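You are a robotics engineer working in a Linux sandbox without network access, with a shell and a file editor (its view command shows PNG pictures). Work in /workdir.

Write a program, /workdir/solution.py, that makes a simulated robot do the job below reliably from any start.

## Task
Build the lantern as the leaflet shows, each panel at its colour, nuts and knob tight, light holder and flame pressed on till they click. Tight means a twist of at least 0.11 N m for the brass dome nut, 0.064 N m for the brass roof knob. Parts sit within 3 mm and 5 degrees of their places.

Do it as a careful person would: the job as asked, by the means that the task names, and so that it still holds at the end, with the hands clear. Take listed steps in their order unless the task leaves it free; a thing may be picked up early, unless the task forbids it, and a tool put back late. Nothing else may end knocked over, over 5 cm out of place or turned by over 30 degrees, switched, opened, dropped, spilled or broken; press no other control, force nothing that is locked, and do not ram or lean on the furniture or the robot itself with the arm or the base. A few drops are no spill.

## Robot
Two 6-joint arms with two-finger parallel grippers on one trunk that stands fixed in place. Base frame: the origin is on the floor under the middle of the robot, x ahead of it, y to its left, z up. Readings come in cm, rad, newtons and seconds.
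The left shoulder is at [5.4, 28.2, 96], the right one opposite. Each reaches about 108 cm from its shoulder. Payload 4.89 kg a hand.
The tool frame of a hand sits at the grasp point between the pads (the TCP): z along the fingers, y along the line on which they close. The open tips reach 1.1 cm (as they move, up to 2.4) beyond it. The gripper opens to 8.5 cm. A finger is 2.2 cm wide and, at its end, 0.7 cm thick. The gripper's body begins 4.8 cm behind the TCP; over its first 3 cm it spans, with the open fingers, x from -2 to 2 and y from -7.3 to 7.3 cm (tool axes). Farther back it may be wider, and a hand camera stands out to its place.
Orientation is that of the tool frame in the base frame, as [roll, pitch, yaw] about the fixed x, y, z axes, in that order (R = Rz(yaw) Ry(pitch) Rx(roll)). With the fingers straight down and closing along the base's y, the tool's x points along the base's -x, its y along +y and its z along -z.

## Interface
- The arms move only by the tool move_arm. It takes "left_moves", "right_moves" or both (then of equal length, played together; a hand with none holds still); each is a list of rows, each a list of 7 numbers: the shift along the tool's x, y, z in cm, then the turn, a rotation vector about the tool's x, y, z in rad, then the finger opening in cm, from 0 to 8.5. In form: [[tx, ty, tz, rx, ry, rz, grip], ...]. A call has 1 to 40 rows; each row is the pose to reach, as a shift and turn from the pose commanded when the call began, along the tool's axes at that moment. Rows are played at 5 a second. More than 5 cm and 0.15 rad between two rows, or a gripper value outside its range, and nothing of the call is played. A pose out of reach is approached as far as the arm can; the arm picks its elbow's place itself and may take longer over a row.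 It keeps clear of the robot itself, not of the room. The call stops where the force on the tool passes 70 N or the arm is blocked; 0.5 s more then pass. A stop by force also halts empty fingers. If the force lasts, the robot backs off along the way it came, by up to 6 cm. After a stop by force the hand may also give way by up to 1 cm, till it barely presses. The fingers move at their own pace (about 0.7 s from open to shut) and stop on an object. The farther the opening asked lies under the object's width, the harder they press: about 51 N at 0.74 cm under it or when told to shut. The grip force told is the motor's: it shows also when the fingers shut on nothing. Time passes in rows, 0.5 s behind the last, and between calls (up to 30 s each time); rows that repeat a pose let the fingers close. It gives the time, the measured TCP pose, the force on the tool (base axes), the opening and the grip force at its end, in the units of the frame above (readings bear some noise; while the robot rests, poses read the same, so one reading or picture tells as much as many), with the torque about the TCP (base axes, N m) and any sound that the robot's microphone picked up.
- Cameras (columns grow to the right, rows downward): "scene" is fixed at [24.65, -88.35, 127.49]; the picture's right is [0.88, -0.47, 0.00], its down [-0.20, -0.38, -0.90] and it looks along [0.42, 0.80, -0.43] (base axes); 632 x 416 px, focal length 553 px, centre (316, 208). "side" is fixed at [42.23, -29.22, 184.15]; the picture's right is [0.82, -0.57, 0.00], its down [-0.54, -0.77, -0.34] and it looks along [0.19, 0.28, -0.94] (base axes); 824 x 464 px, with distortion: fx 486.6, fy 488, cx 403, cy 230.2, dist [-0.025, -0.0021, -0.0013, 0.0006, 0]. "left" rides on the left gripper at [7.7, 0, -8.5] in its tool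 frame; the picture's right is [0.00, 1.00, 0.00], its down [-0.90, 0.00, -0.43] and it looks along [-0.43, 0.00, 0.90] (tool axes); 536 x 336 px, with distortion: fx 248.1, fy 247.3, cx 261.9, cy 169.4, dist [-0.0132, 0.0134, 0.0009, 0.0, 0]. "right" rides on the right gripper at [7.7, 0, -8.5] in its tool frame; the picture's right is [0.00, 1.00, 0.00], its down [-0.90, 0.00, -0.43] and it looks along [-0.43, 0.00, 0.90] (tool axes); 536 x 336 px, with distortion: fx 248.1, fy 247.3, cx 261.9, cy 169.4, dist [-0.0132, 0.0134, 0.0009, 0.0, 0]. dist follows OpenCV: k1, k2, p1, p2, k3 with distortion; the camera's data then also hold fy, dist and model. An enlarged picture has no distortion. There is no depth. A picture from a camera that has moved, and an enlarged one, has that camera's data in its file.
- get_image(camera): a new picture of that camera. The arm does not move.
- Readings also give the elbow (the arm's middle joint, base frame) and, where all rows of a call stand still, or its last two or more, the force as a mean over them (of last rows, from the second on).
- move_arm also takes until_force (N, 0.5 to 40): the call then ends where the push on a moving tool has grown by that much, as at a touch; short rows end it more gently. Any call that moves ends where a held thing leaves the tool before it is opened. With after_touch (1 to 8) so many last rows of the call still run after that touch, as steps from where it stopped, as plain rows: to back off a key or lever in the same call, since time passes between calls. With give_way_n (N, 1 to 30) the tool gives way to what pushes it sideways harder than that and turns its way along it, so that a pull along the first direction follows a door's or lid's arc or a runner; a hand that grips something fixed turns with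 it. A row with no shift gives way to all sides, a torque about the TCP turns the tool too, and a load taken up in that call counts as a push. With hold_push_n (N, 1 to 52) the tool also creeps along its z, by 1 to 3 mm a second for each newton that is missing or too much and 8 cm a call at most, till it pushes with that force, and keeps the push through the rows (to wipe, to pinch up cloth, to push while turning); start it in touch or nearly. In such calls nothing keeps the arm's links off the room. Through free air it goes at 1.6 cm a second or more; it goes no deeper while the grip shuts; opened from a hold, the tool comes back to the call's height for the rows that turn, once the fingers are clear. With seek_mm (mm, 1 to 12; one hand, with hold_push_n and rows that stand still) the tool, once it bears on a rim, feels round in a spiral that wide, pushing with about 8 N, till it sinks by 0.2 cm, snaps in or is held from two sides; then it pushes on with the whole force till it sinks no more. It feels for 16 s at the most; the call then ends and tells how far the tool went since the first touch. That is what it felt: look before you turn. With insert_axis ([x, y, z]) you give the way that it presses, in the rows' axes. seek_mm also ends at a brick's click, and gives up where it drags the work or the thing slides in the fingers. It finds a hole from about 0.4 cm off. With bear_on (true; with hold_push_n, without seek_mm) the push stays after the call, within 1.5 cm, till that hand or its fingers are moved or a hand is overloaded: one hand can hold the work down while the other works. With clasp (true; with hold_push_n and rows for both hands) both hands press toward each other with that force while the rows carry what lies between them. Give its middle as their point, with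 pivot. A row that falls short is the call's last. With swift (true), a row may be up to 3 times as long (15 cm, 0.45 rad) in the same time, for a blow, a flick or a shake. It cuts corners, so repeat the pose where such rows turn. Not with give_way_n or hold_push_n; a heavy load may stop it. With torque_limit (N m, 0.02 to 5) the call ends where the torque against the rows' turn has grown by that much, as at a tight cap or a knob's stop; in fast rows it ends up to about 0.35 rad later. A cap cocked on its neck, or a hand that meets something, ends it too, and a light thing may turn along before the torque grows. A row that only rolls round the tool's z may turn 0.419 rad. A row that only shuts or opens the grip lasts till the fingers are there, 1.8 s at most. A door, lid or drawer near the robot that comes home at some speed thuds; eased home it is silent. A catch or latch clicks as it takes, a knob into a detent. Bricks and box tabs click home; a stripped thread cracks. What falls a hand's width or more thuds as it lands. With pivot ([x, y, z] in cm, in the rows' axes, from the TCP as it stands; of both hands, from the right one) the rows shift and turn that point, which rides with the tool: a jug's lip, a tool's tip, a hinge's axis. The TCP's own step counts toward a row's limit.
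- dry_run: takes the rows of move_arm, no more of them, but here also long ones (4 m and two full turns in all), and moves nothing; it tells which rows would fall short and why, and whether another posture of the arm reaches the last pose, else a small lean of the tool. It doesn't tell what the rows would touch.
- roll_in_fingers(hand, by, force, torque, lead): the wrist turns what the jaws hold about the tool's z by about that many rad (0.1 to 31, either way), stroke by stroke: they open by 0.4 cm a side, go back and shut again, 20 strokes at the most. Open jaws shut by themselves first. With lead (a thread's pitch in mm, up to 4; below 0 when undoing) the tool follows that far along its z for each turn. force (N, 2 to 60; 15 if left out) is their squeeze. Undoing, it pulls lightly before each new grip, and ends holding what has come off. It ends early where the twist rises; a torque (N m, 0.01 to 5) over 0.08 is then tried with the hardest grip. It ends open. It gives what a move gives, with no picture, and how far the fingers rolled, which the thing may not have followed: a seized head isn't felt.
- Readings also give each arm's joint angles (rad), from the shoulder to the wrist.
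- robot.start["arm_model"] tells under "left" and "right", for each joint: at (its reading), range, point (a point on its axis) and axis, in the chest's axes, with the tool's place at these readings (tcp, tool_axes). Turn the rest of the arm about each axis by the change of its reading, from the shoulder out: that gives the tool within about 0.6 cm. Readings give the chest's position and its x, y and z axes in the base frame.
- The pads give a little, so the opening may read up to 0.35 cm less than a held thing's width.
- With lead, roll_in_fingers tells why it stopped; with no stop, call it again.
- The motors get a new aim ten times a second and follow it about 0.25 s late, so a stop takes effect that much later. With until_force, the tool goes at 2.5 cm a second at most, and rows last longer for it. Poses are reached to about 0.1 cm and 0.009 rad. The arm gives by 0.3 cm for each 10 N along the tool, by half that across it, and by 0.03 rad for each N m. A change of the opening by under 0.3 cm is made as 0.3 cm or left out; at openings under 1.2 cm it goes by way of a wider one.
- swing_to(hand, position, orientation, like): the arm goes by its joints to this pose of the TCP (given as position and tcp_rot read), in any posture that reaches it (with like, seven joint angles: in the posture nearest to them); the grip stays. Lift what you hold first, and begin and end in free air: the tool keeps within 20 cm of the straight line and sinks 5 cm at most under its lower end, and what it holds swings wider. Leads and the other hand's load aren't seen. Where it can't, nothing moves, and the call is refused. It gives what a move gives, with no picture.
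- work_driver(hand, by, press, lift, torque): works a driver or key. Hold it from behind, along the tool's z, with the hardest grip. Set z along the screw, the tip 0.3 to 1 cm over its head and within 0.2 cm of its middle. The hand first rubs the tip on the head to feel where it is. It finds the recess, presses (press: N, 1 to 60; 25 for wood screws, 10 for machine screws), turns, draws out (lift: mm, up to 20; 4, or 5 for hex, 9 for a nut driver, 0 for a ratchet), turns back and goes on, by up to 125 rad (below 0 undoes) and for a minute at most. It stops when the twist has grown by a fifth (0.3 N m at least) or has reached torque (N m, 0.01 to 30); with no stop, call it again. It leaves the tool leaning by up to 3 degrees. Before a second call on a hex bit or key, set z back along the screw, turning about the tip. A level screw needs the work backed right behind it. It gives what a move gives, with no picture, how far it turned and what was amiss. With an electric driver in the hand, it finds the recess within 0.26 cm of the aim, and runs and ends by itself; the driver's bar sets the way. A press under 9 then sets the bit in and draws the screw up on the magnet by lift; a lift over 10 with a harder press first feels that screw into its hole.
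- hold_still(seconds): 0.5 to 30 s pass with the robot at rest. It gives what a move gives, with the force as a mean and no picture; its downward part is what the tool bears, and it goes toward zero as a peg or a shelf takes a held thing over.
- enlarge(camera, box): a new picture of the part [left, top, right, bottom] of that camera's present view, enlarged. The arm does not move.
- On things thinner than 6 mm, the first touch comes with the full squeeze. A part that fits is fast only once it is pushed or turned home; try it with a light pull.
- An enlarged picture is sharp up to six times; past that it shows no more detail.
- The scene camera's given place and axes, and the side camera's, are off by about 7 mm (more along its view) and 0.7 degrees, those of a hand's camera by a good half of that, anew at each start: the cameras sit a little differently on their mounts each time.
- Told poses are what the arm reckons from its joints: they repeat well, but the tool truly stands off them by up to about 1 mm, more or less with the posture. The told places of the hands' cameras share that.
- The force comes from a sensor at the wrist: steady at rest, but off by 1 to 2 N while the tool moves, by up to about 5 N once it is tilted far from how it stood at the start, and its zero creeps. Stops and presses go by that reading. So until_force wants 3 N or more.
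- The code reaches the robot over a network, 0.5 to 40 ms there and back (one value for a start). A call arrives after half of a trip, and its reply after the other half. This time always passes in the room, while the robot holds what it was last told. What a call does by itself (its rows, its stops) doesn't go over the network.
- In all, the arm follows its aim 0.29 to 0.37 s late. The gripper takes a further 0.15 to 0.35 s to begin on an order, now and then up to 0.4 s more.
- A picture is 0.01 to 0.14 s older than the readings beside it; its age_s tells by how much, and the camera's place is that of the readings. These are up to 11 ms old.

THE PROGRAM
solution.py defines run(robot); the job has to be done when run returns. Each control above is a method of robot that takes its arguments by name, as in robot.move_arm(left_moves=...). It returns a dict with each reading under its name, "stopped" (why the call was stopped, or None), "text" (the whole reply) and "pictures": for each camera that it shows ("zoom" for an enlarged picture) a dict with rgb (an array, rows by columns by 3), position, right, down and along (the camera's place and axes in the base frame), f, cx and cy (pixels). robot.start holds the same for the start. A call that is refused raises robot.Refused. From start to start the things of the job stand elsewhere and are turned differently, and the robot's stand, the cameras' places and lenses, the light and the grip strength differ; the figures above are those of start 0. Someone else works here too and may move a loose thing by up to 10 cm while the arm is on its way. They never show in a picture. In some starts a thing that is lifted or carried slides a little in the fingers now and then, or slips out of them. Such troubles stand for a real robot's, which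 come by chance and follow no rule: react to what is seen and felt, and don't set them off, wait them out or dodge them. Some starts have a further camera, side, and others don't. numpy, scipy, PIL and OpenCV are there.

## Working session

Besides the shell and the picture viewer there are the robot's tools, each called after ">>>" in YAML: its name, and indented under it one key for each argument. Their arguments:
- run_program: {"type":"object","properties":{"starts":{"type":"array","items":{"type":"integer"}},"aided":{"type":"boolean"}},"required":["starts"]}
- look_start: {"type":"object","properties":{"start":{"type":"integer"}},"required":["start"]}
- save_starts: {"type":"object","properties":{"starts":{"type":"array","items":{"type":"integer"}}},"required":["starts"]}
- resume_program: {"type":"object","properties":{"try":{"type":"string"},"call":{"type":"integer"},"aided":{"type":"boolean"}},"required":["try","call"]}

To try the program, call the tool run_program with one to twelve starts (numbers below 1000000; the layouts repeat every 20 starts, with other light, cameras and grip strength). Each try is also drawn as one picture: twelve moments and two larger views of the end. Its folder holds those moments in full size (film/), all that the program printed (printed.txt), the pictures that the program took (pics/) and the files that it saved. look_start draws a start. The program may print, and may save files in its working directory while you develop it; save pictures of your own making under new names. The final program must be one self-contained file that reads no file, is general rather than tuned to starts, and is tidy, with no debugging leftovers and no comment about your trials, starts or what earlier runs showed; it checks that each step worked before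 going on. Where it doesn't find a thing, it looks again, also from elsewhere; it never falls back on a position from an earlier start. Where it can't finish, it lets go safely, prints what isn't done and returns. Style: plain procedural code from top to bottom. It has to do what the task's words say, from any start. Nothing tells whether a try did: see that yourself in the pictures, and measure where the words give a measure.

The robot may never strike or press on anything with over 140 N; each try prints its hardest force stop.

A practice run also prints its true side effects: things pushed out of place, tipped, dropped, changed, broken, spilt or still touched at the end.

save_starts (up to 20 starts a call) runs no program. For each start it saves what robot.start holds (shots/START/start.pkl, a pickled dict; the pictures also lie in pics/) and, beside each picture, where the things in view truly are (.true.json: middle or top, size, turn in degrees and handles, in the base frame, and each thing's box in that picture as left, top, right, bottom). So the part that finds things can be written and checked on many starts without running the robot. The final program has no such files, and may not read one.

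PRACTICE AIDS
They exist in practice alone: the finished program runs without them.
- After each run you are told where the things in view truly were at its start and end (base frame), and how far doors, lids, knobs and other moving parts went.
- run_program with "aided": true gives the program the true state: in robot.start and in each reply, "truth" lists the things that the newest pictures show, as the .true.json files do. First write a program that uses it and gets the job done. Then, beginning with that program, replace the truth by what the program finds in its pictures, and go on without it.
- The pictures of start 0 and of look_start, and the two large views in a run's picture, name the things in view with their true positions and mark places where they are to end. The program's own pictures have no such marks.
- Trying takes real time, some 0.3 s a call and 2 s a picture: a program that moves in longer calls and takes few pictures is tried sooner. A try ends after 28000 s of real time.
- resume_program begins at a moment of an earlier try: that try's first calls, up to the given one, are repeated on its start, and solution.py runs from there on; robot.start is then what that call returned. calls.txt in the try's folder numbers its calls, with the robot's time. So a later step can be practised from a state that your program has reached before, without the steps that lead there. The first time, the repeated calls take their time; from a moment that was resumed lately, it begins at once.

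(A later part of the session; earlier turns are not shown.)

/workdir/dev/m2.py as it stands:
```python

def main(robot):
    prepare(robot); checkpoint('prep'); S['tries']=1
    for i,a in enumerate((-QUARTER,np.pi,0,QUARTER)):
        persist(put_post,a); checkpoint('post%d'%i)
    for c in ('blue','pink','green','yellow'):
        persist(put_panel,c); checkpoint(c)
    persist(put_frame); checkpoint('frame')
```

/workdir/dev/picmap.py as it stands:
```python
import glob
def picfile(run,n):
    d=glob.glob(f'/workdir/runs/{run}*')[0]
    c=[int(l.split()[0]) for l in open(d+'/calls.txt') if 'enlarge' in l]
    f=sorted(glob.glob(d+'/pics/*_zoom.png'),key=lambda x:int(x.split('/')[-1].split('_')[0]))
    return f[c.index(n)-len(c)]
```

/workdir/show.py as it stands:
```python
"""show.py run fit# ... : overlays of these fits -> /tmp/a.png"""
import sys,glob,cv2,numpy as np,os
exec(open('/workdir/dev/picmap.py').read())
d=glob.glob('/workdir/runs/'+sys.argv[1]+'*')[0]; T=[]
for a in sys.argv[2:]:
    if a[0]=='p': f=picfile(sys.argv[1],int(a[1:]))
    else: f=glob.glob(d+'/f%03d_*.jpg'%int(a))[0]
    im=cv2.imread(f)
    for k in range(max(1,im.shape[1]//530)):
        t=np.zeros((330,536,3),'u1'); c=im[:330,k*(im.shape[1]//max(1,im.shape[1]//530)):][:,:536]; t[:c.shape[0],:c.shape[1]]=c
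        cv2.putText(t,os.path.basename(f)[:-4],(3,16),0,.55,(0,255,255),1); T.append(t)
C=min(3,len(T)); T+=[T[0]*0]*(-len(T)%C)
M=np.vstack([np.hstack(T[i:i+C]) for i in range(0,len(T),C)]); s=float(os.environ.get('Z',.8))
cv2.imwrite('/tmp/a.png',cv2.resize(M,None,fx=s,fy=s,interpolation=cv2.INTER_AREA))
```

>>> run_program:
  starts: [0,3,5]
  aided: true

```text
start 0: the program ran to its end; ended at 190 s after 110 calls; force stops 0; side effects: none; picture: runs/011_start0/film.png
truly, at the start (base frame, cm): lantern base middle [74.2, -12.2, 81.9], turned -93.0 degrees; grooved corner post middle [64.6, 19.3, 80.6], turned -84.0 degrees; yellow sun panel middle [75.8, 30.4, 80.5], turned -84.0 degrees; grooved corner post middle [65.2, 12.3, 80.6], turned 6.0 degrees; green leaf panel middle [62.2, 29.1, 80.5], turned -84.0 degrees; grooved corner post middle [73.5, 20.1, 80.6], turned 96.0 degrees; blue wave panel middle [82.5, 31.1, 80.5], turned -84.0 degrees; grooved corner post middle [74.2, 13.2, 80.6], turned -84.0 degrees; pink heart panel middle [69.0, 29.7, 80.5], turned -84.0 degrees; battery tea light middle [69.5, -37.5, 76.1], turned -92.0 degrees; lantern top frame middle [81.4, -33.8, 76.1], turned -92.0 degrees; lantern roof middle [81.0, -48.3, 77.0], turned -92.0 degrees; brass dome nut middle [61.2, -21.6, 74.9], turned -169.0 degrees; brass dome nut middle [62.9, -33.3, 75.5], turned -92.0 degrees; brass dome nut middle [62.7, -38.3, 75.5], turned -92.0 degrees; brass dome nut middle [67.7, -43.1, 75.5], turned -150.0 degrees
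truly, at the end (base frame, cm): lantern base middle [74.3, -12.2, 81.9], turned -93.0 degrees; grooved corner post middle [75.7, -12.4, 77.1], turned 173.0 degrees; yellow sun panel middle [75.8, 30.4, 80.5], turned -84.0 degrees; grooved corner post middle [65.2, 12.3, 80.6], turned 6.0 degrees; green leaf panel middle [62.2, 29.1, 80.5], turned -84.0 degrees; grooved corner post middle [62.4, -5.2, 80.4], turned 90.0 degrees; blue wave panel middle [82.5, 31.1, 80.5], turned -84.0 degrees; grooved corner post middle [74.2, 13.2, 80.6], turned -84.0 degrees; pink heart panel middle [69.0, 29.7, 80.5], turned -84.0 degrees; battery tea light middle [69.5, -37.5, 76.1], turned -92.0 degrees; lantern top frame middle [81.4, -33.8, 76.1], turned -92.0 degrees; lantern roof middle [81.0, -48.3, 77.0], turned -92.0 degrees; brass dome nut middle [61.2, -21.6, 74.9], turned -169.0 degrees; brass dome nut middle [62.9, -33.3, 75.5], turned -92.0 degrees; brass dome nut middle [62.7, -38.3, 75.5], turned -92.0 degrees; brass dome nut middle [67.7, -43.1, 75.5], turned -150.0 degrees
FAILED                     ~~~~~^^^^^^^^^^^^^^^^
  File "solution.py", line 183, in play
    raise Trouble('the %s slipped out of the fingers' % kind)
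<run_path>.Trouble: the post slipped out of the fingers

calls 110 cpu 25 real 235

start 3: the program ran to its end; ended at 254 s after 149 calls; force stops 0; side effects: ln post4 is still touched; picture: runs/011_start3/film.png
truly, at the start (base frame, cm): lantern base middle [70.8, -22.2, 81.9], turned -75.0 degrees; grooved corner post middle [60.7, 8.6, 80.6], turned -94.0 degrees; yellow sun panel middle [73.7, 17.6, 80.5], turned -94.0 degrees; grooved corner post middle [60.2, 1.6, 80.6], turned -4.0 degrees; green leaf panel middle [60.1, 18.7, 80.5], turned -94.0 degrees; grooved corner post middle [69.7, 7.9, 80.6], turned 86.0 degrees; blue wave panel middle [80.5, 17.1, 80.5], turned -94.0 degrees; grooved corner post middle [69.2, 0.9, 80.6], turned -94.0 degrees; pink heart panel middle [66.9, 18.2, 80.5], turned -94.0 degrees; battery tea light middle [64.6, -47.0, 76.1], turned -88.0 degrees; lantern top frame middle [76.3, -42.5, 76.1], turned -88.0 degrees; lantern roof middle [76.8, -57.0, 77.0], turned -88.0 degrees; brass dome nut middle [58.9, -39.2, 75.5], turned 133.0 degrees; brass dome nut middle [57.8, -43.2, 75.5], turned -88.0 degrees; brass dome nut middle [58.0, -48.2, 75.5], turned -88.0 degrees; brass dome nut middle [58.2, -53.2, 75.5], turned -88.0 degrees
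truly, at the end (base frame, cm): lantern base middle [70.8, -22.2, 81.9], turned -76.0 degrees; grooved corner post middle [74.4, -16.2, 81.8], turned -76.0 degrees; yellow sun panel middle [73.7, 17.6, 80.5], turned -94.0 degrees; grooved corner post middle [60.2, 1.6, 80.6], turned -4.0 degrees; green leaf panel middle [60.1, 18.7, 80.5], turned -94.0 degrees; grooved corner post middle [69.7, 7.9, 80.6], turned 86.0 degrees; blue wave panel middle [80.5, 17.1, 80.5], turned -94.0 degrees; grooved corner post middle [76.9, -25.8, 97.0], turned 3.0 degrees; pink heart panel middle [66.9, 18.2, 80.5], turned -94.0 degrees; battery tea light middle [64.6, -47.0, 76.1], turned -88.0 degrees; lantern top frame middle [76.3, -42.5, 76.1], turned -88.0 degrees; lantern roof middle [76.8, -57.0, 77.0], turned -88.0 degrees; brass dome nut middle [58.9, -39.2, 75.5], turned 133.0 degrees; brass dome nut middle [57.8, -43.2, 75.5], turned -88.0 degrees; brass dome nut middle [58.0, -48.2, 75.5], turned -88.0 degrees; brass dome nut middle [58.2, -53.2, 75.5], turned -88.0 degrees
FAILED *a,**k)
           ~^^^^^^^^
  File "solution.py", line 1058, in sight
    raise Trouble('the %s on the lantern is not to be seen' % kind)
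<run_path>.Trouble: the rod on the lantern is not to be seen

calls 149 cpu 27 real 343

start 5: the program ran to its end; ended at 513 s after 286 calls; force stops 0; side effects: ln panel heart is still touched; picture: runs/011_start5/film.png
truly, at the start (base frame, cm): lantern base middle [75.3, -20.9, 81.9], turned -86.0 degrees; grooved corner post middle [63.4, 7.5, 80.6], turned -89.0 degrees; yellow sun panel middle [75.4, 17.8, 80.5], turned -89.0 degrees; grooved corner post middle [63.5, 0.5, 80.6], turned 1.0 degrees; green leaf panel middle [61.8, 17.5, 80.5], turned -89.0 degrees; grooved corner post middle [72.4, 7.7, 80.6], turned 91.0 degrees; blue wave panel middle [82.2, 17.9, 80.5], turned -89.0 degrees; grooved corner post middle [72.5, 0.7, 80.6], turned -89.0 degrees; pink heart panel middle [68.6, 17.6, 80.5], turned -89.0 degrees; battery tea light middle [71.3, -44.9, 76.1], turned -91.0 degrees; lantern top frame middle [83.1, -41.1, 76.1], turned -91.0 degrees; lantern roof middle [87.5, -53.8, 77.0], turned 87.0 degrees; brass dome nut middle [63.6, -37.0, 75.5], turned -173.0 degrees; brass dome nut middle [64.6, -40.8, 75.5], turned -91.0 degrees; brass dome nut middle [66.5, -49.9, 75.5], turned 58.0 degrees; brass dome nut middle [61.8, -52.0, 75.5], turned 13.0 degrees
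truly, at the end (base frame, cm): lantern base middle [75.3, -20.8, 81.9], turned -85.0 degrees; grooved corner post middle [79.9, -15.4, 81.8], turned -175.0 degrees; yellow sun panel middle [75.5, 17.7, 80.5], turned -89.0 degrees; grooved corner post middle [69.9, -16.2, 81.8], turned -86.0 degrees; green leaf panel middle [61.9, 17.5, 80.5], turned -89.0 degrees; grooved corner post middle [70.7, -26.2, 81.8], turned 5.0 degrees; blue wave panel middle [80.3, -20.4, 81.7], turned 95.0 degrees; grooved corner post middle [80.7, -25.4, 81.8], turned 94.0 degrees; pink heart panel middle [75.0, -15.8, 81.8], turned -175.0 degrees; battery tea light middle [71.3, -44.9, 76.1], turned -91.0 degrees; lantern top frame middle [83.1, -41.1, 76.1], turned -91.0 degrees; lantern roof middle [87.5, -53.8, 77.0], turned 87.0 degrees; brass dome nut middle [63.6, -37.0, 75.5], turned -173.0 degrees; brass dome nut middle [64.6, -40.8, 75.5], turned -91.0 degrees; brass dome nut middle [66.5, -49.9, 75.5], turned 58.0 degrees; brass dome nut middle [61.8, -52.0, 75.5], turned 13.0 degrees
FAILED : r=f(*a,**k)
           ~^^^^^^^^
  File "solution.py", line 1108, in seat
    raise Trouble('the %s does not go down to its place' % kind)
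<run_path>.Trouble: the pink does not go down to its place

calls 286 cpu 29 real 797
```

```bash
cd /workdir && ls runs | tail -4
grep -v ' fit #' runs/011_start5/log.txt | cut -c1-190 | sed -n 1,400p | grep -v 'check_hold right$' | head -150
```

```text
010_start0
011_start0
011_start3
011_start5
   1    2.4 calibrate right base
   3    4.3   detect base 0.73(75,-21)
  15   27.4   -> calibrate [ 75.28 -20.89  74.01] yaw 4.4 tilt 0.0
  16   31.3 calibrate left post
  18   33.9   detect post 0.57(73,1) 0.54(63,7) 0.52(63,1) 0.45(72,8) 0.38(68,-16)
  30   54.6   -> calibrate [72.5   0.75 74.66] yaw 0.3 tilt 0.0
  31   58.4 CHECKPOINT prep
  31   58.4 put_post
  31   58.4 sight
  36   68.1   meas #3 rod n2 sh 0.85 [ 79.92 -15.5   89.76] yaw 4.4 tilt 0.0 
  38   71.7   detect post 0.59(64,8) 0.57(73,1) 0.56(64,1) 0.54(73,8) 0.42(71,7)
  42   81.8   meas #4 post n2 sh 0.85 [63.41  7.52 74.7 ] yaw 1.4 tilt 0.2 TRUE [63.4, 7.5] z74.6 y-89.0 t0
  42   81.8 take right post
  45   85.1   meas #5 post n1 sh 0.94 [63.41  7.49 74.69] yaw 1.1 tilt 0.1 TRUE [63.4, 7.5] z74.6 y-89.0 t0
  45   85.1   meas #6 post n4 sh 0.89 [63.41  7.5  74.69] yaw 1.1 tilt 0.2 TRUE [63.4, 7.5] z74.6 y-89.0 t0
  46   88.1    move r {'until_force': 3.0} [63.37  7.51 86.06] F [0.7 0.6 0.4] w 3.84 | 
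  48   91.2 hover
  49   91.2   -> check_hold [-0.06  0.   11.36] yaw -180.0 tilt 179.8
  52   96.2   -> check_hold [-0.12  0.   11.54] yaw -180.0 tilt 179.6
  54   98.6    move r {'until_force': 4.0} [ 79.92 -15.49 101.65] F [0.5 0.7 0.1] w 2.21 | 
  54   98.6   -> hover [ 79.9  -15.47 101.7 ] yaw 94.4 tilt 179.6
  54   98.6 enter
  55  100.6    move r {'until_force': 3.0} [ 79.88 -15.49 101.25] F [-0.1  0.6 -0.2] w 2.21 | stopped in row 7 TOUCH
  58  104.8    move r {'until_force': 3.0} [ 80.04 -15.47 101.35] F [0.6 0.5 1.2] w 2.21 | stopped in row 6 TOUCH
  61  108.7    move r {'until_force': 3.0} [ 79.98 -15.32 101.33] F [0.3 0.7 1.5] w 2.21 | stopped in row 6 TOUCH
  67  116.4    move r {'until_force': 3.0} [ 79.79 -15.36 101.34] F [ 0.6 -0.1  0.6] w 2.21 | stopped in row 7 TOUCH
  70  121.6    move r {'until_force': 3.0} [ 79.79 -15.5  100.46] F [0.3 1.4 0.1] w 2.21 | 
  70  121.6 seat
  71  128.2    move r {'until_force': 8.0} [ 79.81 -15.5   87.9 ] F [0.4 0.3 0.7] w 2.21 | 
  72  130.1    move r {'until_force': 4.0} [ 79.78 -15.49  87.43] F [1.  0.  0.7] w 2.21 | stopped in row 7 TOUCH
  74  133.2 CHECKPOINT post0
  74  133.2 put_post
  74  133.2 sight
  79  141.1   meas #15 rod n2 sh 0.82 [ 80.7  -25.43  89.74] yaw 4.4 tilt 0.0 
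  81  144.5   detect post 0.57(73,1) 0.57(64,1) 0.54(73,8) 0.37(72,1) 0.37(70,-19)
  85  154.6   meas #16 post n2 sh 0.83 [72.56  0.73 74.67] yaw 0.8 tilt 0.1 TRUE [72.5, 0.7] z74.6 y-89.0 t0
  85  154.6 take right post
  88  159.3   meas #17 post n1 sh 0.83 [72.58  0.65 74.63] yaw 1.0 tilt 0.0 TRUE [72.5, 0.7] z74.6 y-89.0 t0
  88  159.3   meas #18 post n4 sh 0.87 [72.58  0.67 74.64] yaw 0.8 tilt 0.3 TRUE [72.5, 0.7] z74.6 y-89.0 t0
  90  163.7    move r {'until_force': 3.0} [72.53  0.74 85.94] F [0.3 0.7 0.4] w 3.81 | 
  92  166.8 hover
  93  166.8   -> check_hold [-0.1   0.02 11.29] yaw 90.1 tilt 179.8
  97  174.9   -> check_hold [-0.1  0.  11.3] yaw 89.9 tilt 179.8
  99  177.3    move r {'until_force': 4.0} [ 80.76 -25.36 101.41] F [0.6 0.9 0.9] w 2.21 | 
  99  177.3   -> hover [ 80.72 -25.5  101.44] yaw -85.7 tilt 179.8
  99  177.3 enter
 102  181.4    move r {'until_force': 3.0} [ 80.74 -25.48 101.  ] F [ 0.5  0.6 -0.2] w 2.21 | stopped in row 6 TOUCH
 105  185.6    move r {'until_force': 3.0} [ 80.91 -25.45 101.04] F [1.4 0.7 1.1] w 2.21 | stopped in row 7 TOUCH
 108  189.9    move r {'until_force': 3.0} [ 80.8  -25.32 101.05] F [0.6 0.8 0.8] w 2.21 | stopped in row 7 TOUCH
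 115  199.7    move r {'until_force': 3.0} [ 80.61 -25.35 100.22] F [ 0.7 -0.4  1.1] w 2.21 | 
 115  199.7 seat
 116  206.3    move r {'until_force': 8.0} [ 80.63 -25.36  87.54] F [ 0.3 -0.2  0. ] w 2.21 | 
 117  208.2    move r {'until_force': 4.0} [ 80.62 -25.35  87.13] F [0.3 0.5 1.1] w 2.21 | stopped in row 7 TOUCH
 119  211.2 CHECKPOINT post1
 119  211.2 put_post 0
 119  211.2 sight
 124  219.3   meas #21 rod n2 sh 0.73 [ 69.89 -16.24  89.72] yaw 4.4 tilt 0.0 
 126  222.4   detect post 0.57(64,1) 0.56(73,8) 0.43(71,7) 0.37(70,-19) 0.33(53,-20)
 130  232.8   meas #22 post n2 sh 0.96 [63.59  0.5  74.7 ] yaw 91.0 tilt 0.2 TRUE [63.5, 0.5] z74.6 y1.0 t0
 130  232.8 take right post
 133  235.3   meas #23 post n1 sh 0.93 [63.57  0.51 74.65] yaw 91.3 tilt 0.2 TRUE [63.5, 0.5] z74.6 y1.0 t0
 133  235.3   meas #24 post n4 sh 0.94 [63.58  0.51 74.64] yaw 91.3 tilt 0.2 TRUE [63.5, 0.5] z74.6 y1.0 t0
 136  240.8    move r {'until_force': 3.0} [63.63  0.52 85.99] F [0.3 0.3 0.9] w 3.81 | 
 138  244.2 hover
 139  244.2   -> check_hold [ 0.08 -0.01 11.34] yaw 89.9 tilt 179.9
 142  249.1   -> check_hold [ 0.06  0.   11.34] yaw 90.0 tilt 179.9
 144  251.6    move r {'until_force': 4.0} [ 69.82 -16.37 101.47] F [-0.2  0.5 -0.2] w 2.21 | 
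 144  251.6   -> hover [ 69.88 -16.29 101.46] yaw 94.3 tilt 179.9
 144  251.6 enter
 146  255.7    move r {'until_force': 3.0} [ 69.9  -16.29 100.31] F [0.4 0.  0.3] w 2.21 | 
 146  255.7 seat
 147  262.2    move r {'until_force': 8.0} [ 69.91 -16.31  87.61] F [0.1 0.6 0.2] w 2.21 | 
 148  264.0    move r {'until_force': 4.0} [ 69.88 -16.3   87.19] F [0.1 0.3 1.5] w 2.21 | stopped in row 6 TOUCH
 150  267.1 CHECKPOINT post2
 150  267.1 put_post
 150  267.1 sight
 155  275.0   meas #33 rod n2 sh 0.67 [ 70.78 -26.26  89.8 ] yaw 4.4 tilt 0.0 
 157  278.4   detect post 0.56(73,8) 0.34(53,-20) 0.32(75,-36) 0.31(53,25) 0.30(53,12)
 161  288.5   meas #34 post n2 sh 0.83 [72.43  7.71 74.66] yaw -178.8 tilt 0.2 TRUE [72.4, 7.7] z74.6 y91.0 t0
 161  288.5 take right post
 164  291.7   meas #35 post n1 sh 0.94 [72.41  7.71 74.65] yaw -178.7 tilt 0.2 TRUE [72.4, 7.7] z74.6 y91.0 t0
 164  291.7   meas #36 post n4 sh 0.86 [72.43  7.71 74.64] yaw -178.7 tilt 0.2 TRUE [72.4, 7.7] z74.6 y91.0 t0
 166  296.1    move r {'until_force': 3.0} [72.4   7.72 85.98] F [0.4 0.  0.5] w 3.84 | 
 168  299.2 hover
 169  299.2   -> check_hold [-0.05  0.01 11.34] yaw -0.1 tilt 179.7
 172  304.2   -> check_hold [-0.08 -0.   11.35] yaw -0.0 tilt 179.5
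 174  306.5    move r {'until_force': 4.0} [ 70.78 -26.31 101.55] F [-0.3 -0.1  0.4] w 2.21 | 
 174  306.5   -> hover [ 70.77 -26.28 101.55] yaw 94.4 tilt 179.5
 174  306.5 enter
 175  309.5    move r {'until_force': 3.0} [ 70.77 -26.28 100.35] F [0.4 0.  0.2] w 2.21 | 
 175  309.5 seat
 176  316.0    move r {'until_force': 8.0} [ 70.74 -26.28  87.67] F [ 0.4  0.4 -0.1] w 2.21 | 
 177  317.9    move r {'until_force': 4.0} [ 70.72 -26.28  87.17] F [0.3 0.9 1.3] w 2.21 | stopped in row 7 TOUCH
 179  321.1 CHECKPOINT post3
 179  321.1 put_panel blue
 179  321.1 sight
 186  329.0   meas #39 post n2 sh 0.63 [ 79.84 -15.3   75.8 ] yaw -85.2 tilt 0.2 TRUE [79.8, -15.4] z75.8 y-175.0 t0
 186  329.0   meas #40 post n2 sh 0.57 [ 80.67 -25.39  75.8 ] yaw -174.8 tilt 0.3 TRUE [80.7, -25.3] z75.8 y94.0 t0
 186  329.0 hand_over blue
 187  332.7 locate left blue
 189  335.3   detect blue 0.74(83,18)
 193  342.6   meas #41 blue n2 sh 0.77 [82.31 18.2  74.76] yaw 1.2 tilt 0.7 TRUE [82.2, 17.9] z74.6 y-89.0 t1
 193  342.6 take left blue
 196  348.6   meas #42 blue n1 sh 0.84 [82.15 18.11 74.75] yaw -178.7 tilt 0.5 TRUE [82.2, 17.9] z74.6 y-89.0 t1
 196  348.6   meas #43 blue n4 sh 0.77 [82.12 18.11 74.67] yaw -178.8 tilt 0.7 TRUE [82.2, 17.9] z74.6 y-89.0 t1
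 199  356.2    move l {'until_force': 3.0} [82.06 22.14 82.02] F [ 0.1 -2.1  2.4] w 1.93 | 
 207  369.3   meas #44 blue n2 sh 0.80 [64.05 -7.28 91.23] yaw 179.7 tilt 1.9 TRUE [63.7, -7.1] z91.1 y-90.0 t0
 209  373.7    move r {'until_force': 4.0} [ 63.65  -7.12 102.81] F [0.5 0.3 0.9] w 2.41 | 
 212  379.5 hover
 213  379.5   -> check_hold [-0.05 -0.   11.58] yaw 90.4 tilt 179.9
 217  387.0   -> check_hold [-0.03 -0.   11.58] yaw 90.4 tilt 179.9
 219  389.4    move r {'until_force': 4.0} [ 80.15 -20.36  99.77] F [0.3 0.1 0.5] w 0.28 | 
 219  389.4   -> hover [ 80.24 -20.31  99.77] yaw 94.9 tilt 179.9
 219  389.4 enter
 221  393.4    move r {'until_force': 3.0} [ 80.28 -20.28  98.59] F [0.1 0.6 0.1] w 0.28 | 
 221  393.4 seat
 222  399.0    move r {'until_force': 8.0} [ 80.29 -20.26  87.88] F [0.4 0.6 0.6] w 0.28 | 
 223  400.7    move r {'until_force': 4.0} [ 80.3  -20.28  87.52] F [0.2 0.6 2. ] w 0.28 | stopped in row 6 TOUCH
 225  403.8 CHECKPOINT blue
 225  403.8 put_panel pink
 225  403.8 sight
 232  412.3   meas #47 post n2 sh 0.58 [ 69.87 -16.23  75.84] yaw 4.8 tilt 0.1 TRUE [69.9, -16.2] z75.8 y-85.0 t0
 232  412.3   meas #48 post n2 sh 0.70 [ 79.89 -15.38  75.82] yaw -84.6 tilt 0.2 TRUE [79.8, -15.4] z75.8 y-174.0 t0
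 232  412.3 hand_over pink
 233  416.0 locate left pink
 235  420.8   detect pink 0.75(69,17)
 239  428.3   meas #49 pink n2 sh 0.76 [68.78 17.45 74.82] yaw 0.5 tilt 1.2 TRUE [68.6, 17.6] z74.6 y-89.0 t1
 239  428.3 take left pink
 242  434.3   meas #50 pink n1 sh 0.91 [68.56 17.55 74.83] yaw -179.0 tilt 0.9 TRUE [68.6, 17.6] z74.6 y-89.0 t1
 242  434.3   meas #51 pink n4 sh 0.86 [68.54 17.56 74.64] yaw -179.0 tilt 1.1 TRUE [68.6, 17.6] z74.6 y-89.0 t1
 244  440.7    move l {'until_force': 3.0} [68.67 21.6  81.99] F [ 0.4 -1.9  3.1] w 1.93 | 
 252  453.5   meas #52 pink n2 sh 0.81 [63.93 -7.02 91.25] yaw 179.5 tilt 1.4 TRUE [63.7, -6.9] z91.2 y-90.0 t0
 254  457.9    move r {'until_force': 4.0} [ 63.64  -6.9  102.81] F [0.6 0.6 1.1] w 2.44 | 
 257  464.1 hover
 258  464.1   -> check_hold [-0.03 -0.   11.55] yaw 90.4 tilt 179.9
 261  468.5   -> check_hold [-0.06 -0.   11.55] yaw 90.5 tilt 179.7
 263  470.8    move r {'until_force': 4.0} [ 74.82 -15.86  99.76] F [-0.4  0.8  0.5] w 0.28 | 
 263  470.8   -> hover [ 74.87 -15.81  99.78] yaw -174.8 tilt 179.7
 263  470.8 enter
 265  474.9    move r {'until_force': 3.0} [ 74.87 -15.8   98.58] F [0.1 0.7 0. ] w 0.28 | 
 265  474.9 seat
 266  480.5    move r {'until_force': 8.0} [ 74.9 -15.8  88.1] F [0.5 0.4 6.1] w 0.28 | 
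 267  481.7    move r {'until_force': 4.0} [ 74.94 -15.79  88.09] F [0.9 0.4 2.4] w 0.28 | stopped in row 4 TOUCH
 267  481.7 !! seat the pink does not go down to its place
 267  481.7 !! put_panel the pink does not go down to its place
 269  485.2 put_panel pink
 269  485.2 sight
 276  494.8   meas #55 post n2 sh 0.56 [ 69.89 -16.21  75.81] yaw 5.1 tilt 0.1 TRUE [69.9, -16.2] z75.8 y-85.0 t0
 276  494.8   meas #56 post n2 sh 0.61 [ 79.91 -15.39  75.81] yaw -85.5 tilt 0.1 TRUE [79.9, -15.4] z75.8 y-175.0 t0
 276  494.8 hand_over pink
```

```bash
cd /workdir && grep -v ' fit #' runs/011_start0/log.txt | cut -c1-190 | grep -v 'check_hold right$' | sed -n 8,75p | grep -v '^  File\|^    '; echo; grep -v ' fit #' runs/011_start3/log.txt | cut -c1-190 | grep -v 'check_hold right$' | grep 'meas.*rod\|!!\|hover\|move r' | head -50; grep '^ *\(5[4-9]\|6[0-9]\|70\|26[3-7]\) ' runs/011_start5/res.txt | cut -c1-150
```

```text
  31   54.6 put_post
  31   54.6 sight
  36   64.3   meas #3 rod n2 sh 0.71 [79.54 -7.53 89.63] yaw -3.0 tilt 0.0 
  38   68.0   detect post 0.53(74,13) 0.48(65,12) 0.45(64,20) 0.44(65,20) 0.43(72,-12)
  39   76.3 locate left post
  41   78.4   detect post 0.60(65,19) 0.54(74,13) 0.54(73,20) 0.50(65,12) 0.47(66,12)
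  45   87.8   meas #4 post n2 sh 0.83 [64.58 19.21 74.65] yaw 7.7 tilt 0.1 TRUE [64.6, 19.3] z74.6 y-84.0 t0
  45   87.8 take left post
  48   90.8   meas #5 post n1 sh 0.86 [64.59 19.22 74.71] yaw 6.6 tilt 0.2 TRUE [64.6, 19.3] z74.6 y-84.0 t0
  48   90.8   meas #6 post n4 sh 0.82 [64.59 19.24 74.75] yaw 6.2 tilt 0.4 TRUE [64.6, 19.3] z74.6 y-84.0 t0
  50   94.8    move l {'until_force': 3.0} [64.6  19.21 86.1 ] F [ 0.7 -0.3  1. ] w 3.85 | 
  52   97.8 stand left post
  52   97.8 check_hold left
  53   97.8   -> check_hold [ 0.06 -0.02 11.36] yaw 179.8 tilt 180.0
  53   97.8 free_place left post
  56  101.8   -> free_place [62.34 -6.25 85.96] yaw 180.0 tilt 180.0
  58  104.6 check_hold left
  59  104.6   -> check_hold [ 0.06 -0.05 11.37] yaw 179.5 tilt 179.9
  60  107.5    move l {'until_force': 3.0} [62.34 -6.25 85.48] F [ 0.7 -0.4  1.6] w 2.21 | stopped in row 12 TOUCH
  62  110.2   -> stand [62.3  -6.25 74.12] yaw 0.0 tilt 0.0
  68  121.2   meas #15 post n2 sh 0.86 [62.41 -6.26 73.88] yaw 0.4 tilt 0.3 TRUE [62.3, -6.2] z74.0 y-90.0 t0
  68  121.2 take right post
  71  124.4   meas #16 post n1 sh 0.84 [62.42 -6.25 73.86] yaw 0.1 tilt 0.1 TRUE [62.3, -6.2] z74.0 y-90.0 t0
  71  124.4   meas #17 post n4 sh 0.80 [62.4  -6.26 73.88] yaw -0.3 tilt 0.2 TRUE [62.3, -6.2] z74.0 y-90.0 t0
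  73  128.4    move r {'until_force': 3.0} [62.44 -6.21 85.33] F [-0.2 -0.1  0.3] w 3.8 | 
  75  131.3 hover
  76  131.3   -> check_hold [ 0.1  -0.01 11.45] yaw 180.0 tilt 179.6
  78  136.1    move r {} [ 79.52  -7.62 102.45] F [-0.2 -0.5  0.1] w 0.0 | heard: thud stopped in row 13 (right hand): the held thing left the tool; the commanded pose is now the measured on
  78  136.1 !! hover the post slipped out of the fingers
  78  136.1 !! put_post the post slipped out of the fingers
  80  139.4 put_post
  80  139.4 sight
  85  147.6   meas #19 rod n2 sh 0.76 [79.59 -7.61 89.67] yaw -3.0 tilt 0.0 
  87  151.3   detect post 0.50(74,13) 0.47(65,12) 0.43(72,-11) 0.40(72,20) 0.36(71,19)
  88  159.4 locate left post
  90  161.4   detect post 0.55(73,20) 0.53(74,13) 0.51(65,12) 0.48(66,12) 0.44(76,13)
  94  170.9   meas #20 post n2 sh 0.90 [73.56 20.07 74.66] yaw -172.4 tilt 0.1 TRUE [73.5, 20.1] z74.6 y96.0 t0
  94  170.9 take left post
  97  173.2   meas #21 post n1 sh 0.75 [73.57 20.04 74.69] yaw -173.0 tilt 0.1 TRUE [73.5, 20.1] z74.6 y96.0 t0
  97  173.2   meas #22 post n4 sh 0.84 [73.56 20.06 74.75] yaw -173.4 tilt 0.3 TRUE [73.5, 20.1] z74.6 y96.0 t0
 103  181.5    move l {'until_force': 3.0} [73.52 20.02 86.05] F [ 0.5 -0.4  0.3] w 3.8 | 
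 105  184.4 stand left post
 105  184.4 check_hold left
 106  184.4   -> check_hold [ 0.04 -0.02 11.34] yaw -0.2 tilt 180.0
 106  184.4 free_place left post
 109  188.7   -> free_place [62.32 -5.25 85.94] yaw 180.0 tilt 180.0
 110  189.6    move l {} [ 62.31  -5.26 102.2 ] F [ 0.3 -0.2  0.1] w 0.0 | heard: thud stopped in row 2 (left hand): the held thing left the tool; the commanded pose is now the measured one
 110  189.6 !! stand the post slipped out of the fingers
 110  189.6 !! put_post the post slipped out of the fingers
 110  189.6 Traceback (most recent call last):

  36   64.4   meas #3 rod n2 sh 0.70 [ 74.32 -16.05  89.62] yaw 14.6 tilt 0.0 
  71  125.5    move r {'until_force': 3.0} [64.84 -7.21 85.29] F [0.4 0.1 0.1] w 3.85 | 
  73  128.1 hover
  79  133.4    move r {'until_force': 4.0} [ 74.32 -16.08 101.33] F [ 1.2 -0.1 -0.5] w 2.2 | 
  79  133.4   -> hover [ 74.29 -16.08 101.37] yaw -165.2 tilt 179.9
  80  136.2    move r {'until_force': 3.0} [ 74.25 -16.03 100.13] F [ 0.8 -0.3 -0.1] w 2.2 | 
  81  142.4    move r {'until_force': 8.0} [ 74.29 -16.06  87.67] F [ 0.2  0.  -0.6] w 2.2 | 
  82  144.4    move r {'until_force': 4.0} [ 74.29 -16.07  87.11] F [0.6 0.1 0.9] w 2.2 | stopped in row 7 TOUCH
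  89  156.0   meas #14 rod n2 sh 0.76 [ 76.85 -25.75  89.75] yaw 14.6 tilt 0.0 
 129  221.0    move r {'until_force': 3.0} [63.93 -7.18 85.35] F [ 0.2  0.  -0.2] w 3.74 | 
 131  223.8 hover
 137  230.5    move r {'until_force': 4.0} [ 76.87 -25.68 101.63] F [ 0.  -0.3 -1.2] w 2.2 | 
 137  230.5   -> hover [ 76.84 -25.72 101.57] yaw 104.5 tilt 179.9
 140  235.5    move r {'until_force': 3.0} [ 76.84 -25.75 100.31] F [ 0.4 -0.6 -0.8] w 2.2 | 
 141  241.7    move r {'until_force': 8.0} [ 76.83 -25.85  87.78] F [ 0.6 -0.1 -0.4] w 2.2 | 
 142  243.1    move r {'until_force': 4.0} [ 76.83 -25.86  87.63] F [ 0.5 -0.4  0.5] w 2.2 | stopped in row 4 TOUCH
 142  243.1 !! seat the post does not go down to its place
 142  243.1 !! put_post the post does not go down to its place
 149  253.6   meas #37 rod n2 sh 0.00 [ 76.83 -25.75  89.75] yaw 14.6 tilt 0.0 
 149  253.6 !! sight the rod on the lantern is not to be seen
 149  253.6 !! put_post the rod on the lantern is not to be seen
  54 r n2  move [ 0.   0.  -0.5] err mm [ 0.19 -0.15 -0.46] rot mrad [ 2. -2.  3.] F [0.5 0.7 0.1] w 2.21 45N {'until_force': 4.0}
  55 r n11 move [ 0.   0.  -1.2] err mm [-0.21 -0.15  7.54] rot mrad [ 2. -2.  3.] F [-0.1  0.6 -0.2] w 2.21 44N {'until_force': 3.0}
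  56 r n2  move [0.   0.   0.45] err mm [-0.11  0.25 -0.16] rot mrad [ 2. -2.  3.] F [0.2 0.7 0.1] w 2.21 44N 
  57 r n2  move [ 0.17 -0.02  0.  ] err mm [-0.41  0.5  -0.16] rot mrad [ 2. -2.  3.] F [ 0.2  0.6 -0.1] w 2.21 44N 
  58 r n11 move [ 0.   0.  -1.2] err mm [-0.31  0.3   8.54] rot mrad [ 2. -4.  3.] F [0.6 0.5 1.2] w 2.21 45N {'until_force': 3.0}
  59 r n2  move [-0.01  0.02  0.35] err mm [-0.11  0.15 -0.06] rot mrad [ 2. -2.  3.] F [0.7 0.8 0.2] w 2.21 45N 
  60 r n2  move [-0.07  0.12  0.  ] err mm [-0.11  0.51 -0.16] rot mrad [ 2. -4.  3.] F [ 0.8  0.5 -0.3] w 2.21 45N 
  61 r n11 move [ 0.   0.  -1.2] err mm [-0.11  0.31  8.34] rot mrad [ 2. -4.  3.] F [0.3 0.7 1.5] w 2.21 45N {'until_force': 3.0}
  62 r n2  move [-0.01  0.01  0.37] err mm [0.09 0.06 0.34] rot mrad [ 2. -4.  3.] F [ 0.2  0.6 -0.4] w 2.21 45N 
  63 r n2  move [-0.17 -0.01  0.  ] err mm [0.29 0.73 0.54] rot mrad [ 2. -2.  3.] F [0.7 0.7 0.2] w 2.21 45N 
  64 r n2  move [-0.02 -0.07  0.  ] err mm [-0.12  0.29 -0.16] rot mrad [ 2. -2.  3.] F [ 0.7  0.8 -0.3] w 2.21 45N 
  65 r n2  move [0.04 0.04 0.  ] err mm [0.38 0.75 0.04] rot mrad [ 2. -2.  3.] F [0.4 0.5 0.2] w 2.21 45N 
  66 r n2  move [-0.05 -0.05  0.  ] err mm [0.37 0.52 0.24] rot mrad [ 2. -2.  3.] F [ 0.6  0.  -0.5] w 2.21 45N 
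  67 r n11 move [ 0.   0.  -1.2] err mm [0.07 0.52 8.44] rot mrad [ 2. -2.  3.] F [ 0.6 -0.1  0.6] w 2.21 45N {'until_force': 3.0}
  68 r n2  move [0.04 0.08 0.36] err mm [-0.21  1.16 -0.36] rot mrad [ 2. -2.  3.] F [ 0.3  0.7 -0.6] w 2.21 45N 
  69 r n2  move [-0.06 -0.25  0.  ] err mm [ 0.09  1.01 -0.06] rot mrad [ 2. -2.  3.] F [ 0.4 -0.1 -0.4] w 2.21 45N 
  70 r n11 move [ 0.   0.  -1.2] err mm [ 0.29  0.91 -0.36] rot mrad [ 2. -2.  3.] F [0.3 1.4 0.1] w 2.21 45N {'until_force': 3.0}
 263 r n2  move [ 0.   0.  -0.5] err mm [-0.47 -0.49 -0.2 ] rot mrad [-1. -3.  2.] F [-0.4  0.8  0.5] w 0.28 39N {'until_force': 4.0}
 264 r n2  move [0.05 0.05 0.  ] err mm [-0.55 -0.17 -0.  ] rot mrad [-1. -2.  2.] F [-0.5  0.6  0.8] w 0.28 40N 
 265 r n11 move [ 0.   0.  -1.2] err mm [-0.45 -0.37 -0.  ] rot mrad [-1. -2.  2.] F [0.1 0.7 0. ] w 0.28 39N {'until_force': 3.0}
 266 r n24 move [  0.     0.   -10.71] err mm [-0.15 -0.37  2.31] rot mrad [-2.  2.  2.] F [0.5 0.4 6.1] w 0.28 40N {'until_force': 8.0}
 267 r n10 move [ 0.    0.   -1.43] err mm [ 0.25 -0.27 16.53] rot mrad [-2.  4.  2.] F [0.9 0.4 2.4] w 0.28 40N {'until_force': 4.0}
```

View /workdir/runs/011_start5/film.png

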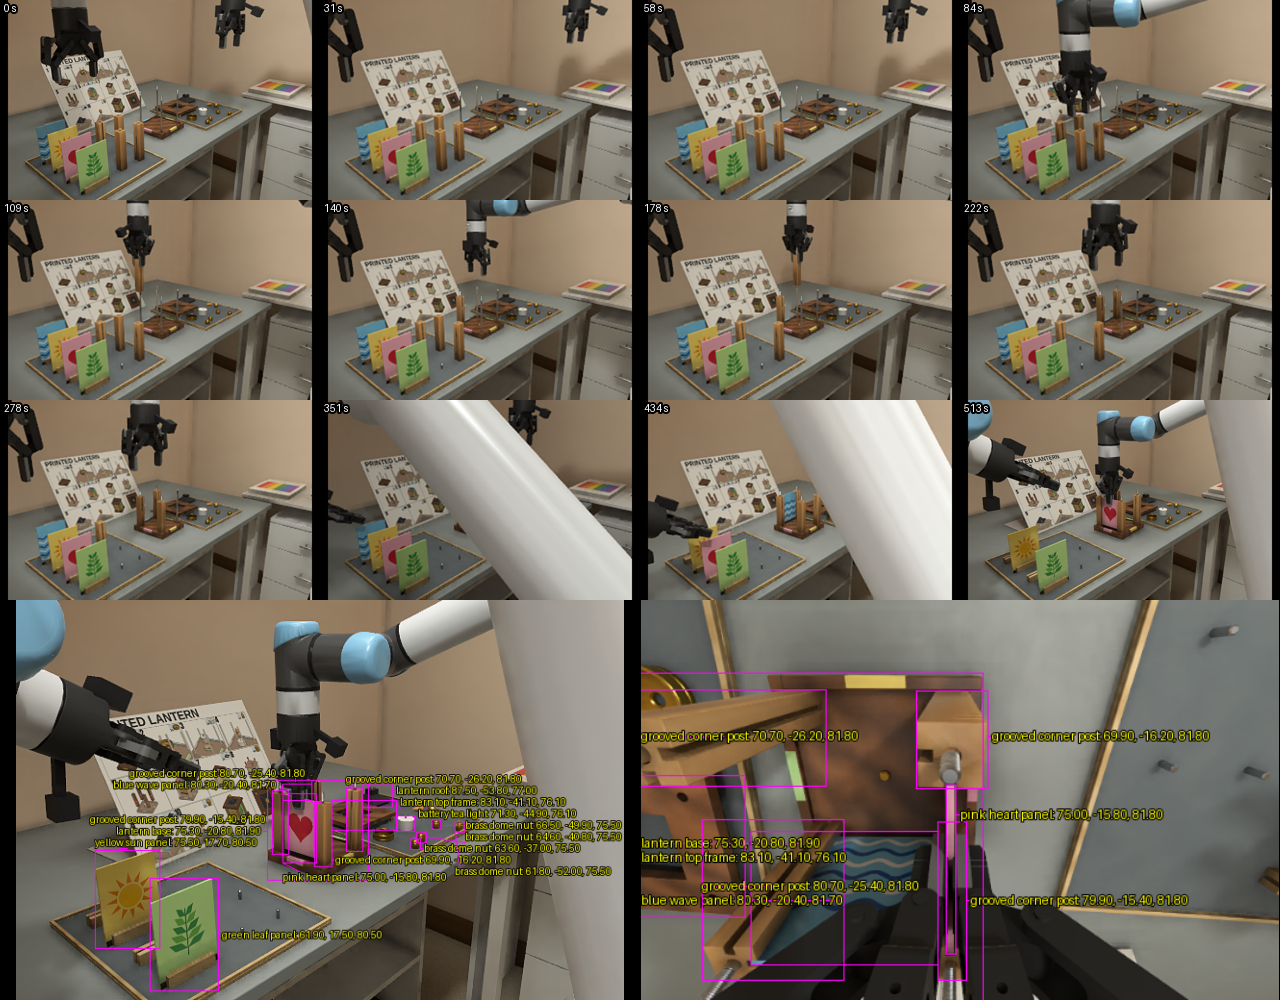

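```bash
cd /workdir && sed -n '/^ 129/,/^ 142/p' runs/011_start3/log.txt | cut -c1-170 | head -30; sed -n '/^ 254/,/^ 263/p' runs/011_start5/log.txt | cut -c1-170; sed -n '/^ 276/,$p' runs/011_start5/log.txt | cut -c1-170 | grep -v '^  File\|^    ' | head -32; grep '^ *\(7[3-8]\|10[3-9]\|110\) ' runs/011_start0/res.txt | cut -c1-150; grep '^ *\(7[3-8]\|110\) ' runs/011_start0/calls.txt | cut -c1-200
```

```text
 129  221.0    move r {'until_force': 3.0} [63.93 -7.18 85.35] F [ 0.2  0.  -0.2] w 3.74 | 
 131  223.8 hover
 131  223.8 check_hold right
 132  223.8   fit #23 post n1 sh 0.68 [-0.01, 0.01, -0.01, 0.0, 0.0, 0.0]
 132  223.8   fit #24 post n1 sh 0.69 [-0.03, 0.01, 0.01, 0.0, 0.0, 0.0]
 132  223.8   fit #25 post n1 sh 0.69 [-0.03, 0.01, 0.01, 0.0, 0.0, 0.0]
 132  223.8   fit #26 post n1 sh 0.69 [-0.03, 0.01, 0.01, 0.0, 0.0, 0.0]
 132  223.8   fit #27 post n1 sh 0.49 [0.14, 0.0, 0.32, 0.0, -0.02, 0.0]
 132  223.8   fit #28 post n1 sh 0.69 [-0.03, 0.01, 0.01, 0.0, 0.0, 0.0]
 132  223.8   fit #29 post n1 sh 0.47 [0.17, 0.0, 0.48, 0.0, -0.03, 0.0]
 132  223.8   -> check_hold [-0.03  0.   11.43] yaw -90.0 tilt 180.0
 134  228.4 check_hold right
 135  228.4   fit #30 post n1 sh 0.63 [-0.01, -0.0, -0.0, 0.0, 0.0, -0.0]
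 135  228.4   fit #31 post n1 sh 0.64 [-0.02, -0.0, 0.01, 0.0, 0.0, -0.0]
 135  228.4   fit #32 post n1 sh 0.64 [-0.02, -0.0, 0.01, 0.0, 0.0, -0.0]
 135  228.4   fit #33 post n1 sh 0.64 [-0.02, -0.0, 0.01, 0.0, 0.0, -0.0]
 135  228.4   fit #34 post n1 sh 0.64 [-0.02, -0.0, 0.01, 0.0, 0.0, -0.0]
 135  228.4   fit #35 post n1 sh 0.18 [0.09, 0.01, 0.18, -0.0, 0.16, 0.0]
 135  228.4   fit #36 post n1 sh 0.50 [0.24, -0.01, 0.47, 0.0, -0.04, -0.0]
 135  228.4   -> check_hold [-0.03 -0.01 11.42] yaw -90.1 tilt 179.9
 137  230.5    move r {'until_force': 4.0} [ 76.87 -25.68 101.63] F [ 0.  -0.3 -1.2] w 2.2 | 
 137  230.5   -> hover [ 76.84 -25.72 101.57] yaw 104.5 tilt 179.9
 137  230.5 enter
 140  235.5    move r {'until_force': 3.0} [ 76.84 -25.75 100.31] F [ 0.4 -0.6 -0.8] w 2.2 | 
 140  235.5 seat
 141  241.7    move r {'until_force': 8.0} [ 76.83 -25.85  87.78] F [ 0.6 -0.1 -0.4] w 2.2 | 
 142  243.1    move r {'until_force': 4.0} [ 76.83 -25.86  87.63] F [ 0.5 -0.4  0.5] w 2.2 | stopped in row 4 TOUCH
 254  457.9    move r {'until_force': 4.0} [ 63.64  -6.9  102.81] F [0.6 0.6 1.1] w 2.44 | 
 257  464.1 hover
 257  464.1 check_hold right
 258  464.1   fit #53 pink n1 sh 0.97 [0.0, 0.01, -0.0, 0.0, 0.0, 0.01]
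 258  464.1   -> check_hold [-0.03 -0.   11.55] yaw 90.4 tilt 179.9
 260  468.5 check_hold right
 261  468.5   fit #54 pink n1 sh 1.00 [0.0, 0.0, -0.0, 0.0, -0.0, 0.0]
 261  468.5   -> check_hold [-0.06 -0.   11.55] yaw 90.5 tilt 179.7
 263  470.8    move r {'until_force': 4.0} [ 74.82 -15.86  99.76] F [-0.4  0.8  0.5] w 0.28 | 
 276  494.8   meas #55 post n2 sh 0.56 [ 69.89 -16.21  75.81] yaw 5.1 tilt 0.1 TRUE [69.9, -16.2] z75.8 y-85.0 t0
 276  494.8   meas #56 post n2 sh 0.61 [ 79.91 -15.39  75.81] yaw -85.5 tilt 0.1 TRUE [79.9, -15.4] z75.8 y-175.0 t0
 276  494.8 hand_over pink
 276  494.8 hover
 276  494.8 check_hold right
 277  494.8   fit #57 pink n1 sh 0.92 [-0.0, -0.0, 0.0, -0.0, 0.0, -0.0]
 277  494.8   -> check_hold [-0.06 -0.   11.55] yaw 90.3 tilt 179.7
 279  499.6 check_hold right
 280  499.6   fit #58 pink n1 sh 1.00 [0.0, 0.0, 0.0, 0.0, -0.0, 0.0]
 280  499.6   -> check_hold [-0.06  0.   11.55] yaw 90.4 tilt 179.7
 282  502.0    move r {'until_force': 4.0} [ 74.84 -15.83  99.72] F [1.1 0.7 0.5] w 0.28 | 
 282  502.0   -> hover [ 74.89 -15.79  99.76] yaw -174.9 tilt 179.7
 282  502.0 enter
 284  506.1    move r {'until_force': 3.0} [ 74.92 -15.8   98.55] F [0.6 0.3 1.1] w 0.28 | 
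 284  506.1 seat
 285  511.6    move r {'until_force': 8.0} [ 74.93 -15.77  88.08] F [1.1 0.9 5.8] w 0.28 | 
 286  512.9    move r {'until_force': 4.0} [ 74.96 -15.77  88.07] F [0.  0.8 1.9] w 0.28 | stopped in row 3 TOUCH
 286  512.9 !! seat the pink does not go down to its place
 286  512.9 !! put_panel the pink does not go down to its place
 286  512.9 Traceback (most recent call last):
<run_path>.Trouble: the pink does not go down to its place

  73 r n11 move [ 0.    0.   -3.84] err mm [-0.1   1.14  0.89] rot mrad [-2. -4. -1.] F [-0.2 -0.1  0.3] w 3.80 0N {'until_force': 3.0}
  74 r n3  move [0. 0. 0.] err mm [-0.1   1.04  0.89] rot mrad [-2. -4. -1.] F [ 0.  -0.1  0.2] w 2.21 51N 
  75 r n2  move [0.  0.  1.5] err mm [0.2  0.94 1.29] rot mrad [-2. -4. -1.] F [-0.2  0.1 -0.8] w 2.21 51N 
  77 r n5  move [ 0.    0.   15.58] err mm [-0.3  -0.1  -0.64] rot mrad [-2. -2. -1.] F [-0.1 -0.2 -1.1] w 2.21 51N 
 103 l n11 move [ 0.    0.   -3.79] err mm [ 0.22 -0.5  -0.55] rot mrad [-2. -0. -1.] F [ 0.5 -0.4  0.3] w 3.80 0N {'until_force': 3.0}
 104 l n3  move [0. 0. 0.] err mm [ 0.22 -0.4  -0.45] rot mrad [-2. -0. -1.] F [0.5 0.1 0.4] w 2.21 50N 
 105 l n2  move [0.  0.  1.5] err mm [ 0.12 -0.3  -1.05] rot mrad [-2. -0. -1.] F [ 0.2 -0.4  0.3] w 2.21 51N 
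 107 l n5  move [ 0.    0.   14.74] err mm [-0.48 -0.3  -0.13] rot mrad [-2. -0. -1.] F [0.6 0.1 0.3] w 2.21 51N 
 108 l n9  move [-11.22 -26.34   3.66] err mm [ 0.28 -0.7  -1.1 ] rot mrad [ 2. -3.  6.] F [0.5 0.  0.6] w 2.21 51N 
73 128.4 s move_arm
74 130.3 s move_arm
75 131.3 s move_arm
76 131.4 s enlarge
77 133.1 s move_arm
78 136.1 s move_arm
110 189.6 s move_arm
```

```bash
cd /workdir && python3 show.py 011_start3 30 36 12 && cp /tmp/a.png /tmp/b.png && python3 show.py 011_start5 46 54 52 && python3 -c "
import cv2,numpy as np
a=cv2.imread('/tmp/b.png');b=cv2.imread('/tmp/a.png');cv2.imwrite('/tmp/a.png',np.vstack([a,b]))"
```

```text
(no output)
```

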